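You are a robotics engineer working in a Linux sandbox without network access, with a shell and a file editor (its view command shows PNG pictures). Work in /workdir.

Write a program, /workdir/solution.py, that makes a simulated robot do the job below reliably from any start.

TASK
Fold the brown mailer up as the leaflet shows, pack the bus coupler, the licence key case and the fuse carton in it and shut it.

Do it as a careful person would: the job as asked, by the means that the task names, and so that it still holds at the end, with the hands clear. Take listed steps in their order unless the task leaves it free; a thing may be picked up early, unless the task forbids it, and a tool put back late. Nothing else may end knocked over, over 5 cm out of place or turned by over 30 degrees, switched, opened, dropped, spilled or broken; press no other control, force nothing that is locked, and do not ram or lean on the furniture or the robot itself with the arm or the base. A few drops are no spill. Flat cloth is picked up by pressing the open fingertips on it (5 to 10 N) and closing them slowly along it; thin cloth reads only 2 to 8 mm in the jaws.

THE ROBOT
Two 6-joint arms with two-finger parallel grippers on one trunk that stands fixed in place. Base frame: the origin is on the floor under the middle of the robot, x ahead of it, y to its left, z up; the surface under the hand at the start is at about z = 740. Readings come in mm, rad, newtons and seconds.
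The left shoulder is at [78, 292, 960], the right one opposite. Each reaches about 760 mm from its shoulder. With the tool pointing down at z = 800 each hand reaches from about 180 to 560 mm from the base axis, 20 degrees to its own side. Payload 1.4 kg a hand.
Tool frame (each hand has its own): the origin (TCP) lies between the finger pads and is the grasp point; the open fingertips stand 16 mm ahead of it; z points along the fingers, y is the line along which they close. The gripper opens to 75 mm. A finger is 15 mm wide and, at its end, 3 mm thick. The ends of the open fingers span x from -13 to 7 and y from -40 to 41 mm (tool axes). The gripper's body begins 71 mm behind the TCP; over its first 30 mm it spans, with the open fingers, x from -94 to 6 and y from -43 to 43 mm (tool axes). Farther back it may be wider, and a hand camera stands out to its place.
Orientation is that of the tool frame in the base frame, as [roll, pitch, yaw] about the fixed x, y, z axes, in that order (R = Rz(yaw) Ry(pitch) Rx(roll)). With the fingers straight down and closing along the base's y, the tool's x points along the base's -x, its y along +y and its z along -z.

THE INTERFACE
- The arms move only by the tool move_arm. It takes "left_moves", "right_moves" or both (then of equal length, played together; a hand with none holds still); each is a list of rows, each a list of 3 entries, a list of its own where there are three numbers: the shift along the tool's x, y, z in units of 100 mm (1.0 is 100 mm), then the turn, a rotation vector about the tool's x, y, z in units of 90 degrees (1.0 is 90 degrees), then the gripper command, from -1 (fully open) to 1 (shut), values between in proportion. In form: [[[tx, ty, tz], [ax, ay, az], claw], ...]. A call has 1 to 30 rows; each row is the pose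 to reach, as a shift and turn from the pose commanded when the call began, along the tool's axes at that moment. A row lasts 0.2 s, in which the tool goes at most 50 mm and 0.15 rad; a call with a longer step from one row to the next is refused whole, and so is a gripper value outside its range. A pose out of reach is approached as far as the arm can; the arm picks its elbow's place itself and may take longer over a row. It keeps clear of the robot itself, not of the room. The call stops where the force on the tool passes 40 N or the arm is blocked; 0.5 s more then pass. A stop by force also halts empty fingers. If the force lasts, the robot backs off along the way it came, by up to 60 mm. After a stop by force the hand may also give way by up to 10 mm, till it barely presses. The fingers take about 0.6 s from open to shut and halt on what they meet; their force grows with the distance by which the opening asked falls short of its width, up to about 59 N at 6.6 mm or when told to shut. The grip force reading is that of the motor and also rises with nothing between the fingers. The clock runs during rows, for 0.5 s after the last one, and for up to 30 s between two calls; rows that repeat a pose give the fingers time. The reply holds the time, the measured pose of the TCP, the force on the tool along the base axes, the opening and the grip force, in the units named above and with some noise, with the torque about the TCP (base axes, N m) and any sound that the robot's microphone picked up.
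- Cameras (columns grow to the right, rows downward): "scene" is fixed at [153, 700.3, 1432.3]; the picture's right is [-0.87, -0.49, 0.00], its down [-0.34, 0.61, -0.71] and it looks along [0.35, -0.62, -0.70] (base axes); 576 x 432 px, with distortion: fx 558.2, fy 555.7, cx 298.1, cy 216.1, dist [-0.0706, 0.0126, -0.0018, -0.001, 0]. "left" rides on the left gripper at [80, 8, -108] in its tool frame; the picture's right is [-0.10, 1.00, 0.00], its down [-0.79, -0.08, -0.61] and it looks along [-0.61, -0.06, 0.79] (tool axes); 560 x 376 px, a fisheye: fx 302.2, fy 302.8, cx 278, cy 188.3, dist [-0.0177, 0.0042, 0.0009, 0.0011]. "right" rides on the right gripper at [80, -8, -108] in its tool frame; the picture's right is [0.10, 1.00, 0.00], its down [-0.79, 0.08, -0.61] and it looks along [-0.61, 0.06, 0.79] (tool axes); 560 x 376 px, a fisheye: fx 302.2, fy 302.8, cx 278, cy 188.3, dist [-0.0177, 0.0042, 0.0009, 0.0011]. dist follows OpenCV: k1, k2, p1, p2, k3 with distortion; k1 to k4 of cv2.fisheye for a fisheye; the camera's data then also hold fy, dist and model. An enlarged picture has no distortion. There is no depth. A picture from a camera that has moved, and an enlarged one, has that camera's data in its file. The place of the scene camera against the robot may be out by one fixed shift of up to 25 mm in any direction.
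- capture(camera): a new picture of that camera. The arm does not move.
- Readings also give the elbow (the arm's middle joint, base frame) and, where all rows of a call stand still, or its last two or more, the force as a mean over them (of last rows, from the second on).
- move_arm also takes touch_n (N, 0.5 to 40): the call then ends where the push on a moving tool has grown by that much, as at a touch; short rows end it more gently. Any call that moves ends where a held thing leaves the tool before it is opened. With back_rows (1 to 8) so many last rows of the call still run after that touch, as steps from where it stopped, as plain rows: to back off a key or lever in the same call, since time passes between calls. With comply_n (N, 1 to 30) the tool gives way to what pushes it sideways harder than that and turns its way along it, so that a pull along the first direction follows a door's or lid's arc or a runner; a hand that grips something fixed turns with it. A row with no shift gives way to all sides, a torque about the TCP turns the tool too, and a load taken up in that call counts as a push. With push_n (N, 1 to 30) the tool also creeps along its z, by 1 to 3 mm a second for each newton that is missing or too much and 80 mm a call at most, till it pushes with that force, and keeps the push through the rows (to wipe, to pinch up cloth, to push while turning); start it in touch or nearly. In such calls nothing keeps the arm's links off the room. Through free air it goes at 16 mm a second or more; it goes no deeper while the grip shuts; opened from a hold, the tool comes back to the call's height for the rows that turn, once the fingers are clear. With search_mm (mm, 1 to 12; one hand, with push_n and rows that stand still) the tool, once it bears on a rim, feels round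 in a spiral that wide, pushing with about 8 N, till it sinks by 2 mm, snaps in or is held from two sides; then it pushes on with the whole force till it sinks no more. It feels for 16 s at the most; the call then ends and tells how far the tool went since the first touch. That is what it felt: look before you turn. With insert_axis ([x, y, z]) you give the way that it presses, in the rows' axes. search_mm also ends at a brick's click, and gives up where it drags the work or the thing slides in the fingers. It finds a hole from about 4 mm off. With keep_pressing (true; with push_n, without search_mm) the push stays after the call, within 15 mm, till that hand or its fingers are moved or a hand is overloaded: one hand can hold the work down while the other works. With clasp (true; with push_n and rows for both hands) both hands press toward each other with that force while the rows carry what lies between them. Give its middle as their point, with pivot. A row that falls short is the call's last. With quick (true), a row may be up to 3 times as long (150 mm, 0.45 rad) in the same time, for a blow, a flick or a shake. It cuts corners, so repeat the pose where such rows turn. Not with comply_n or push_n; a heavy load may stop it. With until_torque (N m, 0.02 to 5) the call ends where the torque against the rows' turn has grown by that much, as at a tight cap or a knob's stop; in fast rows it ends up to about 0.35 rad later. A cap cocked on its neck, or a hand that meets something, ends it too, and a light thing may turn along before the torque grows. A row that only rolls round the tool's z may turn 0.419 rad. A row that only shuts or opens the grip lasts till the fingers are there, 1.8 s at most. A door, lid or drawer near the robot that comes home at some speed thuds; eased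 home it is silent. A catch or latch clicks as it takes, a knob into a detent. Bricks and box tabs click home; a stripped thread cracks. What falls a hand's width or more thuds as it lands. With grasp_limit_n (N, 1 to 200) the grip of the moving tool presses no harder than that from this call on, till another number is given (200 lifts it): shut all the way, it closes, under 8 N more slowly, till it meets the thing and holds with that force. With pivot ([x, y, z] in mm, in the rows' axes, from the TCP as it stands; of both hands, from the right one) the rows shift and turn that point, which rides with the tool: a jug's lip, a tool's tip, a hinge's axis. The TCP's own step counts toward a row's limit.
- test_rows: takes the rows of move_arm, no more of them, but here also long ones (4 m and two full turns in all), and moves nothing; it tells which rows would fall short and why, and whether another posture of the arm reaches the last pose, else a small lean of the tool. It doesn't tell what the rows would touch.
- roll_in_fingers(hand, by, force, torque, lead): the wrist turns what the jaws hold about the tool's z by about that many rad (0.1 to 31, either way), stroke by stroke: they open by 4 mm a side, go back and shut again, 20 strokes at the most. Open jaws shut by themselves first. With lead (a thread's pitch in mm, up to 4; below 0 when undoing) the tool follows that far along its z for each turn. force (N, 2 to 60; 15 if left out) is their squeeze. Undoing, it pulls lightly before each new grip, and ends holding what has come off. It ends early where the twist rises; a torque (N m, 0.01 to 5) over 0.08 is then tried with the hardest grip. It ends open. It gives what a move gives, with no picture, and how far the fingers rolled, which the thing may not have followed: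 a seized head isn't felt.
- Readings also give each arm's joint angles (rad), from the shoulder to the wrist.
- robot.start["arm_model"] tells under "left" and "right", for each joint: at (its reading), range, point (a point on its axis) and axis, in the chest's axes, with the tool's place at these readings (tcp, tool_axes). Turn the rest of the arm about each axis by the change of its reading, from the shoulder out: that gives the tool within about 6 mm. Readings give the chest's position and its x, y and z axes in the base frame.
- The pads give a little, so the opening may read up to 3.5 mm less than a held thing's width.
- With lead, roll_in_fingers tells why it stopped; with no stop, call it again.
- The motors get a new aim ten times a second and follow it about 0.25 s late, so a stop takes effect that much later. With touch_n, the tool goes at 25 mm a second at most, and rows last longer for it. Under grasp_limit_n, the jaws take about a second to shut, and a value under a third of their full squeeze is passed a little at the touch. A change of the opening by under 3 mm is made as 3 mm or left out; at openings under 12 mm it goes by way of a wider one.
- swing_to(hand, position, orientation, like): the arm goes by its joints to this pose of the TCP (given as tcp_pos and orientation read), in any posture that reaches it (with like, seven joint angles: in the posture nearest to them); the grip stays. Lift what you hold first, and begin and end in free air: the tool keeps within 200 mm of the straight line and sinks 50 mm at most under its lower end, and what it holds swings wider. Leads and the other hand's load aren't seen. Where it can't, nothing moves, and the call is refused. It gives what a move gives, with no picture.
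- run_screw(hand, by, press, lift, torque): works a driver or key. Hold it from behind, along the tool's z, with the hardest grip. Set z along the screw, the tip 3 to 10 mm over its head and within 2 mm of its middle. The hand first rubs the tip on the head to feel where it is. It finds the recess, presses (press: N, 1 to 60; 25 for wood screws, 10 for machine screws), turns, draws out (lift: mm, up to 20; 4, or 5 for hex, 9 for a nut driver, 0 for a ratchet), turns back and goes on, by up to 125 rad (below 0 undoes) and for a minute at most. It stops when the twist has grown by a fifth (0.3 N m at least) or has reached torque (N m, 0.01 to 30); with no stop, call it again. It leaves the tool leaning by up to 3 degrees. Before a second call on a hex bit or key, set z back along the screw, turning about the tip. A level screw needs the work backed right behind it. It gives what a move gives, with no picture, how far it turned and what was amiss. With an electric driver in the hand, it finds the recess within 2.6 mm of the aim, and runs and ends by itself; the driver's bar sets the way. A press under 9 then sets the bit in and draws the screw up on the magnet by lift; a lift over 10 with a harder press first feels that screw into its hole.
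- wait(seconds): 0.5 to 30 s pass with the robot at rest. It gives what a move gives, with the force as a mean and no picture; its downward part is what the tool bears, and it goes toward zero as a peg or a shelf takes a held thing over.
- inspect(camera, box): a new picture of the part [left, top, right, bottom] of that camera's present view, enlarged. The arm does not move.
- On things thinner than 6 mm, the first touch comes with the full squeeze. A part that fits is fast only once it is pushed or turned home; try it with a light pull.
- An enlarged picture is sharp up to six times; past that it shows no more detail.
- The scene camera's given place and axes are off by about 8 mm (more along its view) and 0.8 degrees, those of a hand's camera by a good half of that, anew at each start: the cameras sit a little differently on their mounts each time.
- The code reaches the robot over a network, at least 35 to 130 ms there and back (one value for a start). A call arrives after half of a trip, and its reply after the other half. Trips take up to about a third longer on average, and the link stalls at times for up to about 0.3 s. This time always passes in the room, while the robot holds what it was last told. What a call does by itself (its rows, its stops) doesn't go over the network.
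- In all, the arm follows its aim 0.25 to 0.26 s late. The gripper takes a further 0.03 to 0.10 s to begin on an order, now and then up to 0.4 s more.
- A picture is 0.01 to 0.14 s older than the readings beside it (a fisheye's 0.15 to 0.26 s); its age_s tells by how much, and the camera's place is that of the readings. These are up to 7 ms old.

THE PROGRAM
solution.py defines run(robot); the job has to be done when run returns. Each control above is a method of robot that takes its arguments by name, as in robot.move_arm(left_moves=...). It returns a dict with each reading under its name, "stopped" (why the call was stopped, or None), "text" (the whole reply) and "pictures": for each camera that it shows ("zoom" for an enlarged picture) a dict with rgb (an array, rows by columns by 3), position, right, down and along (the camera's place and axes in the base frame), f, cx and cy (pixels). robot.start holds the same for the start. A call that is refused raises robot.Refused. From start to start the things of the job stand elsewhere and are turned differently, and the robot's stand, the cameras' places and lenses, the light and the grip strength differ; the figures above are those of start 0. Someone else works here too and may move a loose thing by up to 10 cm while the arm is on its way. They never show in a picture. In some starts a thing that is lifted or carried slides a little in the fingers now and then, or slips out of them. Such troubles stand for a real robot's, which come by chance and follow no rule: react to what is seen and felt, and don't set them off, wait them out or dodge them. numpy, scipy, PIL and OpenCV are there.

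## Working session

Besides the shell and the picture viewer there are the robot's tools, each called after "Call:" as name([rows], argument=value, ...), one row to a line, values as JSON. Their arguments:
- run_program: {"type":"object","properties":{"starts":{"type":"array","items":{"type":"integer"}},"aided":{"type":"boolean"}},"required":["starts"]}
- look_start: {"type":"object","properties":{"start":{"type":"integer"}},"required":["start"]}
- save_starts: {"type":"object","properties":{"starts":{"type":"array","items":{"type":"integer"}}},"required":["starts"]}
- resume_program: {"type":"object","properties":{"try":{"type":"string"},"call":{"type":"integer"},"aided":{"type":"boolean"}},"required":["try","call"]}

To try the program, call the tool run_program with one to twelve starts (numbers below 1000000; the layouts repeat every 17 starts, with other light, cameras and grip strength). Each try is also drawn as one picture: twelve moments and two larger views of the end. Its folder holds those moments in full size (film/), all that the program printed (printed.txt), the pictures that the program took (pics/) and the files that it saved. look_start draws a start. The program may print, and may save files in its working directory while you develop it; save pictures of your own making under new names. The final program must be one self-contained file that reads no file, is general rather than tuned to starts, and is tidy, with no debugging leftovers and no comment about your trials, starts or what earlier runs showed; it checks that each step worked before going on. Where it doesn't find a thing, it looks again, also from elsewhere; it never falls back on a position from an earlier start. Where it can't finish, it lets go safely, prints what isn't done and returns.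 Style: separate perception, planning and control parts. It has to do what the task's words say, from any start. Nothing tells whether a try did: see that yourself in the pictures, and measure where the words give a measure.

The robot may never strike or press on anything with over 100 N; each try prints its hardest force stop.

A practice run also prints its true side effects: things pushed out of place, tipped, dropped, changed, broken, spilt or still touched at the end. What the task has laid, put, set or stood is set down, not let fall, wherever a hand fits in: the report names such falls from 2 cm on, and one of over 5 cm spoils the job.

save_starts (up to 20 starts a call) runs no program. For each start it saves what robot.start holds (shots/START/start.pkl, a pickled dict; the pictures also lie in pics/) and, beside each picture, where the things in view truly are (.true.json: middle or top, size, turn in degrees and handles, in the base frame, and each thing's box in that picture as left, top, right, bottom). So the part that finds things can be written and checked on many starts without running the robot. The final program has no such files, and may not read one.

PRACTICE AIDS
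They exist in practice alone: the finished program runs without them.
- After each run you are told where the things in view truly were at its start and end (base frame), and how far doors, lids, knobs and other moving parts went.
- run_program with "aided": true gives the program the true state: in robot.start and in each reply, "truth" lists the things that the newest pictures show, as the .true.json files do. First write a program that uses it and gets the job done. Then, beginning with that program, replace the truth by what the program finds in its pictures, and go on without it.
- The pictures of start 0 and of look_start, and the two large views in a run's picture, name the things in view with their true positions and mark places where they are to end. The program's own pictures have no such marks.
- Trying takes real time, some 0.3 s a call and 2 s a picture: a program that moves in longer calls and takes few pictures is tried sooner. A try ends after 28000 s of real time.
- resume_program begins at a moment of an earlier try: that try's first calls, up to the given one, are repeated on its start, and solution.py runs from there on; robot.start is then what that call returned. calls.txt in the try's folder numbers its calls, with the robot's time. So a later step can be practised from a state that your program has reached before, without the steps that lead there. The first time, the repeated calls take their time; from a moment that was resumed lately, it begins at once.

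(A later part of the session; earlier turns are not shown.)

```bash
cd /workdir; ls; ls src dev; wc -l src/*.py
```

```text
dev
pics
runs
shots
solution.py
src
start0
tmp
dev:
blank.py
box0.py
build.py
cal1.py
cal2.py
cal3.py
clear.py
col1.py
dry.py
e1.py
e10.py
e11.py
e12.py
e2.py
e3.py
e4.py
e5.py
e6.py
e7.py
e8.py
e9.py
hook.py
kin.py
kin_test.py
lib.py
lib0.py
maps.py
mk.sh
mont.py
ortho.py
res.py
resume.py
s1.py
s2.py
s3.py
t1.py
t_cal.py
t_k.py
t_reach.py
vis0.py

src:
a_base.py
b_arm.py
c_mailer.py
d_vision.py
e_plan.py
f_control.py
g_job.py
  102 src/a_base.py
   95 src/b_arm.py
  114 src/c_mailer.py
  181 src/d_vision.py
  124 src/e_plan.py
  115 src/f_control.py
  228 src/g_job.py
  959 total
```

```bash
cd /workdir; cat src/a_base.py src/b_arm.py src/c_mailer.py
```

```text
"""Folds a roll-end mailer from its flat blank, packs three things in it and shuts it.

Parts: geometry, models of arm and mailer, perception, planning, control, and the job.
Lengths are in mm and angles in degrees, except for joint angles.
"""
from collections import namedtuple

import cv2
import numpy as np
from scipy.ndimage import gaussian_filter, map_coordinates
from scipy.spatial.transform import Rotation

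HANDS = ("left", "right")
SIDE = {"left": 1, "right": -1}
OTHER = {"left": "right", "right": "left"}
TABLE_Z = 740.0


class Failure(Exception):
    """A step of the job could not be done."""


# ======================================================================================
# Geometry
# ======================================================================================

def vec(*values):
    return np.array(values, float)


def sind(angle):
    return np.sin(np.radians(angle))


def cosd(angle):
    return np.cos(np.radians(angle))


def rot_x(angle):
    c, s = cosd(angle), sind(angle)
    return np.array([[1, 0, 0], [0, c, -s], [0, s, c]])


def rot_y(angle):
    c, s = cosd(angle), sind(angle)
    return np.array([[c, 0, s], [0, 1, 0], [-s, 0, c]])


def rot_z(angle):
    c, s = cosd(angle), sind(angle)
    return np.array([[c, -s, 0], [s, c, 0], [0, 0, 1]])


def from_rotvec(w):
    return cv2.Rodrigues(np.asarray(w, float))[0]


def to_rotvec(R):
    return Rotation.from_matrix(R).as_rotvec()


def wrap(angle, period=360.0):
    return (angle + period / 2) % period - period / 2


DOWN = np.diag([-1.0, 1.0, -1.0])

# The point between the fingertips, the tool's axes, the opening, and the force (N) to exert there.
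Pose = namedtuple("Pose", "p R gap force", defaults=(0.0, np.zeros(3)))


def tool_axes(lean_x=0.0, lean_y=0.0, spin=0.0):
    """Fingers down, turned by spin about the vertical, the hand leaning toward +x and +y."""
    return rot_x(-lean_y) @ rot_y(lean_x) @ rot_z(spin) @ DOWN


class Frame:
    """A place and a heading on the table."""

    def __init__(self, x, y, yaw):
        self.x, self.y, self.yaw = float(x), float(y), float(wrap(yaw))
        self.origin = vec(x, y, TABLE_Z)
        self.R = rot_z(yaw)

    def __repr__(self):
        return f"({self.x:.1f}, {self.y:.1f}, {self.yaw:.1f} deg)"

    def turned(self, angle):
        return Frame(self.x, self.y, self.yaw + angle)

    def to_world(self, points):
        return self.origin + np.asarray(points, float) @ self.R.T

    def to_local(self, points):
        return (np.asarray(points, float) - self.origin) @ self.R

    def pose(self, x, y, z, axes, gap=0.0, force=(0, 0, 0)):
        return Pose(self.to_world((x, y, z)), self.R @ axes, gap, self.R @ force)


WORLD = Frame(0, 0, 0)


# ======================================================================================
# Model of an arm
# ======================================================================================

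JOINT_MIN = vec(-2.583, -1.536, 0.035, -1.536, 0.035, -2.059)
JOINT_MAX = vec(3.019, 2.059, 3.054, 1.536, 3.107, 2.059)
JOINT_STIFFNESS = 1000 * vec(80, 80, 80, 10, 10, 10)
UPPER_ARM = 264.0
FOREARM = vec(245, 0, 60)
WRIST_LINK = 74.0
TCP_TO_TIP = 16.0
WRIST_TO_TIP = vec(44, 0, 166.3 + TCP_TO_TIP)
MAX_GAP = 75.0


def shoulder(hand):
    return vec(60, 300 * SIDE[hand], 960)


def forward(hand, q):
    """Fingertip point and tool axes at the joint angles q."""
    s, a = SIDE[hand], np.degrees(q)
    R = rot_z(-s * a[0])
    p = shoulder(hand) + R @ vec(20, 0, 0)
    R = R @ rot_y(a[1])
    p = p + R @ vec(0, 0, UPPER_ARM)
    R = R @ rot_y(a[2] - 90)
    p = p + R @ FOREARM
    R = R @ rot_y(a[3] - 90)
    p = p - R[:, 2] * WRIST_LINK
    R = R @ rot_x(s * (a[4] - 90)) @ rot_z(s * a[5]) @ DOWN
    return p + R @ WRIST_TO_TIP, R


def inverse(hand, p, R):
    """Joint angles for a fingertip pose, and the margin to the limits (negative: out of reach)."""
    s = SIDE[hand]
    wrist = p - R @ WRIST_TO_TIP - shoulder(hand)
    yaw = np.arctan2(wrist[1], wrist[0])
    M = rot_z(-np.degrees(yaw)) @ R @ DOWN
    pitch = np.arctan2(M[0, 2], M[2, 2])
    roll = -np.arcsin(np.clip(M[1, 2], -1, 1))
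    spin = np.arctan2(M[1, 0], M[1, 1])
    out = np.hypot(wrist[0], wrist[1]) - 20 + WRIST_LINK * np.sin(pitch)
    up = wrist[2] + WRIST_LINK * np.cos(pitch)
    reach, lower = np.hypot(out, up), np.linalg.norm(FOREARM)
    bend = np.arccos(np.clip((reach**2 - UPPER_ARM**2 - lower**2) / (2 * UPPER_ARM * lower), -1, 1))
    q2 = np.arctan2(out, up) - np.arctan2(lower * np.sin(bend), UPPER_ARM + lower * np.cos(bend))
    q3 = bend + np.arctan2(FOREARM[2], FOREARM[0])
    q = vec(-s * yaw, q2, q3, pitch - q2 - q3 + np.pi, np.pi / 2 + s * roll, s * spin)
    return q, min(np.min(q - JOINT_MIN), np.min(JOINT_MAX - q), (UPPER_ARM + lower - reach) / 100)


def give(hand, q):
    """How far each joint yields (rad) per newton at the fingertips."""
    tip = forward(hand, q)[0]
    levers = np.array([(forward(hand, q + 1e-4 * unit)[0] - tip) / 1e-4 for unit in np.eye(6)])
    return levers / JOINT_STIFFNESS[:, None]


class ArmModel:
    """How an arm and its camera truly lie against their readings.

    The errors are six joint offsets, a shift of the shoulder, and a shift and a turn of the camera.
    """
    SPREAD = vec(0.5, 0.3, 0.6, 2.5, 2.5, 3.0, 7, 3, 2, 4, 4, 5, 0.35, 0.35, 0.35)
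    USUAL = vec(0, 0, 0.5, 0, 0, 0, 0, 0, 0, 0, 0, 0, 0, 0, 0)

    def __init__(self, hand, errors=None):
        self.hand = hand
        self.errors = self.USUAL.copy() if errors is None else errors

    def true_tip(self, p, R):
        q, _ = inverse(self.hand, p, R)
        p, R = forward(self.hand, q + np.radians(self.errors[:6]))
        return p + self.errors[6:9], R

    def joints_for(self, pose):
        """The joint angles to command for a true pose and its force, and their margin."""
        q, margin = inverse(self.hand, pose.p - self.errors[6:9], pose.R)
        if pose.force.any():
            q = q + give(self.hand, q) @ pose.force
        q = q - np.radians(self.errors[:6])
        return q, min(margin, inverse(self.hand, *forward(self.hand, q))[1], *(q - JOINT_MIN), *(JOINT_MAX - q))

    def reaches(self, pose, margin=0.06):
        return self.joints_for(pose)[1] > margin

    def true_camera(self, tip, camera):
        """True place and axes of the camera, from those read and the fingertip pose read."""
        p, R = self.true_tip(*tip)
        place = tip[1].T @ (camera[0] - tip[0]) + self.errors[9:12]
        return p + R @ place, R @ from_rotvec(np.radians(self.errors[12:])) @ tip[1].T @ camera[1]


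# ======================================================================================
# Model of the mailer
# ======================================================================================
# Its frame lies under the middle of the base: x toward the lid, y along the front wall, z up.

CARD = 3.0
BASE_X, BASE_Y = 51.5, 88.3
WALL = 70.0
EAR_Y = 85.0
TOP_Y, INNER_Y, FLAP_END = 159.3, 166.0, 232.5
LID_X, TUCK_X, TUCK_END = 122.9, 222.0, 284.0
WING_Y = 77.0

Panel = namedtuple("Panel", "parent hinge axis outline")


def mirrored(half):
    """An outline that is symmetric in y, from its half at positive y."""
    return [*half, *[(x, -y) for x, y in half[::-1] if y != 0]]


def make_panels():
    notch = [(-111, 0), (-114, 7.5), (-121.5, 10.5)]
    panels = {
        "base": Panel(None, None, None, mirrored([(-BASE_X, BASE_Y), (BASE_X, BASE_Y)])),
        "front": Panel("base", (-BASE_X, 0), (0, 1), mirrored([*notch, (-121.5, EAR_Y), (-BASE_X, EAR_Y)])),
        "back": Panel("base", (BASE_X, 0), (0, -1), mirrored([(BASE_X, EAR_Y), (LID_X, EAR_Y)])),
        "lid": Panel("back", (LID_X, 0), (0, -1), mirrored([(LID_X, WING_Y), (TUCK_X, WING_Y)])),
        "tuck": Panel("lid", (TUCK_X, 0), (0, -1),
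                      mirrored([(TUCK_X, 72), (262, 72), (273, 69), (281, 61), (TUCK_END, 50)])),
    }
    ear = [(53.8, EAR_Y), (53.8, 127.5), (57.5, 131), (104, 131), (118.5, 106.5), (119.5, EAR_Y)]
    wing = [(123.5, WING_Y), (125.5, 89), (131, 103), (141, 117), (153, 128), (165, 137.5), (192, 137.5),
            (213, WING_Y)]
    flaps = {
        "front ear": ("front", EAR_Y, [(-x, y) for x, y in ear]),
        "back ear": ("back", EAR_Y, ear),
        "wing": ("lid", WING_Y, wing),
        "outer": ("base", BASE_Y, [(-52.5, BASE_Y), (-52.5, TOP_Y), (52.5, TOP_Y), (52.5, BASE_Y)]),
        "top": ("{} outer", TOP_Y, [(-48.5, TOP_Y), (-48.3, INNER_Y), (48.3, INNER_Y), (48.5, TOP_Y)]),
        "inner": ("{} top", INNER_Y, [(-48.3, INNER_Y), (-45.5, FLAP_END), (-10, FLAP_END), (-8, 235.5),
                                      (8, 235.5), (10, FLAP_END), (45.5, FLAP_END), (48.3, INNER_Y)]),
    }
    for hand, s in SIDE.items():
        for name, (parent, hinge, outline) in flaps.items():
            panels[f"{hand} {name}"] = Panel(parent.format(hand), (0, s * hinge), (s, 0),
                                             [(x, s * y) for x, y in outline])
    return panels


PANELS = make_panels()


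def fold(angles):
    """For each panel, the turn and shift that take it from the flat blank to these crease angles."""
    places = {}
    for name, panel in PANELS.items():
        if panel.parent is None:
            places[name] = np.eye(3), np.zeros(3)
            continue
        R, t = places[panel.parent]
        turn = from_rotvec(np.radians(angles.get(name, 0.0)) * vec(*panel.axis, 0))
        hinge = vec(*panel.hinge, CARD / 2)
        places[name] = R @ turn, t + R @ (hinge - turn @ hinge)
    return places


def crease_moment(length, angle):
    """The moment (N mm) that it takes to fold a fresh crease on at angle."""
    return 1.1 * length * np.radians(min(angle, 0.4 * angle + 8))


def rim_points(outline, spacing):
    """Points along an outline, clear of its corners, with the outward normal at each."""
    corners = np.array(outline, float)
    ahead = np.roll(corners, -1, axis=0)
    sense = np.sign(np.sum(corners[:, 0] * ahead[:, 1] - corners[:, 1] * ahead[:, 0]))
    points, normals = [], []
    for a, b in zip(corners, ahead):
        length = np.linalg.norm(b - a)
        if length > 9:
            count = max(1, int((length - 6) / spacing))
            along = (b - a) / length
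            points += [a + along * (3 + (length - 6) * (i + 0.5) / count) for i in range(count)]
            normals += [sense * vec(along[1], -along[0])] * count
    return np.array(points), np.array(normals)


def inside(outline, points):
    """Which of the points lie inside an outline."""
    corners = np.array(outline, float)
    result = np.zeros(len(points), bool)
    for a, b in zip(corners, np.roll(corners, -1, axis=0)):
        if a[1] != b[1]:
            crossing = a[0] + (points[:, 1] - a[1]) * (b[0] - a[0]) / (b[1] - a[1])
            result ^= ((a[1] > points[:, 1]) != (b[1] > points[:, 1])) & (points[:, 0] < crossing)
    return result


def on_blank(points):
    return np.any([inside(panel.outline, points) for panel in PANELS.values()], axis=0)


def blank_rim():
    """Points on the upper rim of the flat blank, with outward normals."""
    points, normals = map(np.vstack, zip(*[rim_points(panel.outline, 4) for panel in PANELS.values()]))
    free = ~on_blank(points + 2 * normals) & ~on_blank(points + 6 * normals)
    return (np.column_stack([points[free], np.full(free.sum(), CARD)]),
            np.column_stack([normals[free], np.zeros(free.sum())]))


BLANK_RIM = blank_rim()
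```

```bash
cd /workdir; cat src/d_vision.py src/e_plan.py
```

```text
# ======================================================================================
# Perception
# ======================================================================================

class View:
    """A picture of a hand camera: where the camera was, and what its colours tell."""

    def __init__(self, picture, model, tip):
        self.hand, self.tip = model.hand, tip
        axes = np.column_stack([picture["right"], picture["down"], picture["along"]])
        self.read = vec(*picture["position"]), Rotation.from_matrix(axes).as_matrix()
        self.p, self.R = model.true_camera(tip, self.read)
        self.focal = vec(picture["f"], picture["fy"])
        self.centre = vec(picture["cx"], picture["cy"])
        self.bend = [*picture["dist"][::-1], 1.0]
        self._sort_colours(picture["rgb"])

    def _sort_colours(self, rgb):
        """The gripper's grey body at the lower rim of the picture tells what is neutral."""
        smooth = gaussian_filter(rgb.astype(np.float32), (0.6, 0.6, 0)) + 4
        self.height, self.width = smooth.shape[:2]
        body = smooth[-32:-6, self.width // 2 - 50:self.width // 2 + 50].reshape(-1, 3)
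        self.rgb = smooth / np.exp(np.median(np.log(body / body[:, 1:2]), axis=0)).astype(np.float32)
        log = np.log(self.rgb)
        self.red, self.yellow = log[..., 0] - log[..., 1], log[..., 1] - log[..., 2]
        light = self.rgb.mean(axis=2)
        self.light = light / np.percentile(light, 75)
        self.card = (ramp(self.red, 0.0, 0.09) * ramp(self.yellow, 0.08, 0.16) * ramp(self.yellow, 0.75, 0.55)
                     * ramp(self.light, 0.2, 0.35))
        self.table = ramp(self.red, -0.03, -0.1) * ramp(self.yellow, 0.04, 0.12) * ramp(self.red, -0.36, -0.28)
        grey = (np.abs(self.red) < 0.09) & (np.abs(self.yellow) < 0.11) & (self.light < 0.62)
        grey = cv2.morphologyEx(grey.astype(np.uint8), cv2.MORPH_OPEN, np.ones((5, 5)))
        self.hidden = cv2.dilate(grey, np.ones((7, 7))).astype(np.float32)

    def project(self, points, camera=None):
        p, R = camera or (self.p, self.R)
        q = (np.asarray(points) - p) @ R
        radius = np.hypot(q[..., 0], q[..., 1]) + 1e-9
        angle = np.minimum(np.arctan2(radius, q[..., 2]), 1.5)
        return self.centre + self.focal * q[..., :2] * (angle * np.polyval(self.bend, angle**2) / radius)[..., None]

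    def shows(self, pixels, margin=4):
        return np.all((pixels >= margin) & (pixels < vec(self.width, self.height) - margin - 1), axis=-1)

    @staticmethod
    def sample(image, pixels, order=1):
        return map_coordinates(image, [pixels[..., 1], pixels[..., 0]], order=order, mode="nearest")


def ramp(values, zero, one):
    return np.clip((values - zero) / (one - zero), 0, 1)


class TableMap:
    """A grid over the table: rows along x, columns along y."""

    def __init__(self, cell, x_range=(0, 900), y_range=(-620, 620)):
        self.cell = cell
        x, y = np.meshgrid(np.arange(*x_range, cell), np.arange(*y_range, cell), indexing="ij")
        self.points = np.stack([x, y, np.full(x.shape, TABLE_Z)], axis=-1)

    def paint(self, view, image, height=0.0):
        """A layer of a picture laid on the table, and which cells the picture shows."""
        pixels = view.project(self.points + vec(0, 0, height))
        seen = view.shows(pixels) & (view.sample(view.hidden, pixels, 0) == 0)
        return view.sample(image, pixels), seen


def search_blank(views):
    """The rough place of the flat blank: the best match of its shape to the card in the pictures."""
    grid = TableMap(8.0)
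    evidence = np.zeros(grid.points.shape[:2], np.float32)
    for view in views:
        card, seen = grid.paint(view, view.card)
        evidence += seen * (2 * card - 1)
    offsets = TableMap(grid.cell, (-328, 329), (-328, 329)).points
    best = (-np.inf, None)
    for yaw in range(0, 360, 4):
        local = (offsets @ rot_z(yaw))[..., :2]
        shape = on_blank(local.reshape(-1, 2)).reshape(local.shape[:2]).astype(np.float32)
        score = cv2.filter2D(evidence, -1, 2 * shape - cv2.dilate(shape, np.ones((9, 9))),
                             borderType=cv2.BORDER_CONSTANT)
        at = np.unravel_index(np.argmax(score), score.shape)
        if score[at] > best[0]:
            best = score[at], Frame(*grid.points[at][:2], yaw)
    return best[1]


def find_rim(view, pixels, outward, reach):
    """Near each pixel, the place where card ends in the outward direction, and whether it does."""
    steps = np.arange(-reach - 2, reach + 2.01, 0.5)
    lines = pixels[:, None] + steps[None, :, None] * outward[:, None]
    card = view.sample(view.card, lines)
    drop = edge = card[:, :-8] - card[:, 8:]
    if reach <= 4:
        red = view.sample(view.rgb[..., 0], lines)
        edge = (red[:, 3:-5] - red[:, 5:-3]) * (drop > 0.3)
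    rows, at = np.arange(len(pixels)), np.clip(np.argmax(edge, axis=1), 1, edge.shape[1] - 2)
    before, peak, after = edge[rows, at - 1], edge[rows, at], edge[rows, at + 1]
    shift = steps[4:-4][at] + 0.5 * np.clip((before - after) / (2 * (before - 2 * peak + after) - 1e-9), -1, 1)
    found = pixels + shift[:, None] * outward
    return found, view.shows(found) & (drop[rows, at] > 0.4) & (view.sample(view.hidden, found, 0) == 0)


def pixel_normals(view, points, normals, camera=None):
    """Pixels of points on level rims, and the direction across the rim at each."""
    pixels = view.project(points, camera)
    along = view.project(points + np.cross((0, 0, 1), normals), camera) - pixels
    across = along[:, ::-1] * (1, -1) / (np.linalg.norm(along, axis=1, keepdims=True) + 1e-9)
    return pixels, across * np.sign(np.sum(across * (view.project(points + normals, camera) - pixels), 1))[:, None]


def robust_step(residuals, size, scale, damping):
    """One Gauss-Newton step from zero that gives little weight to residuals beyond scale."""
    r = residuals(np.zeros(size))
    J = np.column_stack([(residuals(0.1 * unit) - r) / 0.1 for unit in np.eye(size)])
    weights = 1 / (1 + (r / scale)**2)
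    return -np.linalg.solve(J.T @ (J * weights[:, None]) + damping * np.eye(size), J.T @ (weights * r))


Sighting = namedtuple("Sighting", "hand tip read p R")


def sight_blank(view, guess):
    """The camera's place and axes in the frame of the flat blank; None if its outline doesn't fit."""
    points, normals = BLANK_RIM
    p, R = guess.to_local(view.p), guess.R.T @ view.R
    for reach in (30, 24, 16, 10, 6, 4, 3, 3):
        pixels, across = pixel_normals(view, points, normals, (p, R))
        found, good = find_rim(view, pixels, across, reach)
        if good.sum() < 60:
            return None

        def misses(x):
            camera = p + x[:3], from_rotvec(x[3:] / 200) @ R
            return np.sum((view.project(points[good], camera) - found[good]) * across[good], axis=1)

        for _ in range(4):
            x = robust_step(misses, 6, max(0.5, reach / 4), 0.3 if reach > 6 else 0.02)
            p, R = p + x[:3], from_rotvec(x[3:] / 200) @ R
    close = np.sum(np.abs(misses(np.zeros(6))) < 0.7)
    open_to_view = np.sum(view.shows(pixels) & (view.sample(view.hidden, pixels, 0) == 0))
    return Sighting(view.hand, view.tip, view.read, p, R) if close > max(70, 0.55 * open_to_view) else None


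def blank_frame(view, sighting):
    """Where the blank lies by one picture."""
    R = view.R @ sighting.R.T
    yaw = np.degrees(np.arctan2(R[1, 0] - R[0, 1], R[0, 0] + R[1, 1]))
    return Frame(*(view.p - R @ sighting.p)[:2], yaw)


def calibrate(groups, frames, touches):
    """The arm models and blank frames that explain what was seen and felt.

    There is one group of sightings for each frame; a touch is a hand, its pose read and the true height.
    """
    count = len(ArmModel.SPREAD)

    def unpack(x):
        models = {hand: ArmModel(hand, ArmModel.USUAL + ArmModel.SPREAD * x[i * count:(i + 1) * count])
                  for i, hand in enumerate(HANDS)}
        moves = x[2 * count:].reshape(-1, 3)
        return models, [Frame(f.x + m[0], f.y + m[1], f.yaw + m[2]) for f, m in zip(frames, moves)]

    def misses(x):
        models, placed = unpack(x)
        result = [x[:2 * count], [(models[hand].true_tip(*tip)[0][2] - z) / 0.6 for hand, tip, z in touches]]
        for group, frame in zip(groups, placed):
            for seen in group:
                p, R = models[seen.hand].true_camera(seen.tip, seen.read)
                turn = to_rotvec(frame.R @ seen.R @ R.T)
                result += [(frame.to_world(seen.p) - p + np.cross(turn, 200 * R[:, 2])) / 0.7, np.degrees(turn) / 0.15]
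        return np.concatenate(result)

    x = np.zeros(2 * count + 3 * len(frames))
    for scale in (100, 100, 4, 3):
        x = x + robust_step(lambda step: misses(x + step), len(x), scale, 1e-4)
    return unpack(x)


# ======================================================================================
# Planning
# ======================================================================================

TABLE_FRICTION = 0.55
DRAG_RADIUS = 105.0
LIFTING_CORNER = (3, 10, -10)


def home_pose(hand, gap=0.0):
    return WORLD.pose(260, 330 * SIDE[hand], 235, DOWN, gap)


def survey_pose(hand, x=300, y=220, inward=0):
    s = SIDE[hand]
    return WORLD.pose(x, s * y, 290, tool_axes(-15, s * inward, -s * 90))


def calibration_poses(hand, blank):
    """Views of the blank in which the wrist is turned in many ways."""
    s = SIDE[hand]
    centre = Frame(np.clip(blank.x, 350, 420), s * np.clip(s * blank.y, 0, 100), 0)
    views = [(0, 60, 170, 0, 0, -90), (0, 130, 130, 10, 25, -45), (-20, 90, 120, -22, 20, -50),
             (-60, 0, 130, -22, 0, 0), (-60, 30, 190, -8, 0, 0), (-40, 90, 100, 0, 48, 0), (-10, 20, 130, -10, 35, 70)]
    return [centre.pose(x, s * y, z, tool_axes(lean_x, s * lean_y, s * spin))
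            for x, y, z, lean_x, lean_y, spin in views]


def overview_pose(hand, box):
    """A view of the whole mailer from this hand's side."""
    s = SIDE[hand]
    return WORLD.pose(min(box.x - 20, 400), s * max(s * box.y + 90, 70), 215, tool_axes(-14, 0, -s * 80))


def backed_off(pose, distance):
    return pose._replace(p=pose.p - distance * pose.R[:, 2])


def shifted(pose, shift):
    return pose._replace(p=pose.p + shift)


def raised(pose, height):
    return shifted(pose, vec(0, 0, height))


def pressing(pose, down):
    return pose._replace(force=pose.force - vec(0, 0, down))


def at_height(pose, height):
    return raised(pose, TABLE_Z + height - pose.p[2])


def between(start, end, share):
    return Frame(*(start.origin + share * (end.origin - start.origin))[:2], start.yaw + share * wrap(end.yaw - start.yaw))


def drag_poses(grip, height):
    """Both hands' fingertips on opposite sides of a frame's origin."""
    poses = {}
    for hand, s in SIDE.items():
        tip = grip.to_world((0, s * DRAG_RADIUS, height))
        out = tip[:2] - shoulder(hand)[:2]
        lean = np.clip((np.linalg.norm(out) - 400) * 0.2, 0, 38)
        poses[hand] = Pose(tip, tool_axes(-lean, s * 20))
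    return poses


def drag_stroke(start, end, down=4.0):
    """Paths on which the fingertips, pressing on the blank, slide it from one frame to another."""
    steps = [drag_poses(between(start, end, t), CARD) for t in np.linspace(0, 1, 9)]
    paths = {}
    for hand in HANDS:
        ways = np.gradient([step[hand].p for step in steps], axis=0)
        paths[hand] = [step[hand]._replace(force=down * (TABLE_FRICTION * way / np.linalg.norm(way) - vec(0, 0, 1)))
                       for step, way in zip(steps, ways)]
    return paths


class Flap:
    """Fingertip poses at a flap that reaches out toward a hand, hinged at a distance from the middle."""

    def __init__(self, hand, frame, hinge, length, width, along=0.0, preload=3.2):
        self.hand, self.s, self.frame = hand, SIDE[hand], frame
        self.hinge, self.length, self.width, self.along, self.preload = hinge, length, width, along, preload

    def at(self, out, up, lean, inward=0.0, upward=0.0):
        axes = tool_axes(np.interp(lean, (45, 70), (-10, -22)), self.s * lean)
        return self.frame.pose(self.along, self.s * (self.hinge + out), up, axes, 0.0, (0, -self.s * inward, upward))

    def around(self, radius, angle, lean, behind=0.0, onward=0.0, endwise=0.0):
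        """On the outer face of the flap when it stands at angle, pushing it onward and toward its hinge."""
        c, s = cosd(angle), sind(angle)
        return self.at(radius * c + behind * s, CARD / 2 + radius * s - behind * c, lean,
                       onward * s + endwise * c, onward * c - endwise * s)

    def cornered(self, pose, lean, tilt, spin):
        """The pose with the fingertips tilted and spun, so that one of their corners leads."""
        return pose._replace(R=self.frame.R @ tool_axes(tilt, self.s * lean, self.s * spin))

    def locate(self, pose):
        """Distance out from the hinge and height of a pose."""
        local = self.frame.to_local(pose.p)
        return self.s * local[1] - self.hinge, local[2]



class Ear:
    """Fingertip poses low on the outer face of an ear; end is 1 for the back wall and -1 for the front wall."""
    RADIUS, HEIGHT = 35.0, 9.0

    def __init__(self, hand, box, end, wall_angle):
        self.box, self.s = box, SIDE[hand]
        self.inward = vec(-end * sind(wall_angle), 0, cosd(wall_angle))
        self.foot = vec(end * BASE_X, self.s * EAR_Y, CARD / 2) + self.HEIGHT * vec(end * cosd(wall_angle), 0, sind(wall_angle))
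        self.axes = tool_axes(-32, self.s * 58) if end > 0 else tool_axes(-20, self.s * 50)

    def behind(self, angle, force=0.0):
        side = vec(0, self.s, 0)
        along, onward = cosd(angle) * side + sind(angle) * self.inward, cosd(angle) * self.inward - sind(angle) * side
        clearance = CARD / 2 + 2 + 6 * abs(cosd(angle))
        return self.box.pose(*(self.foot + self.RADIUS * along - clearance * onward + vec(0, 0, 3)), self.axes, 0.0, force * onward)
```

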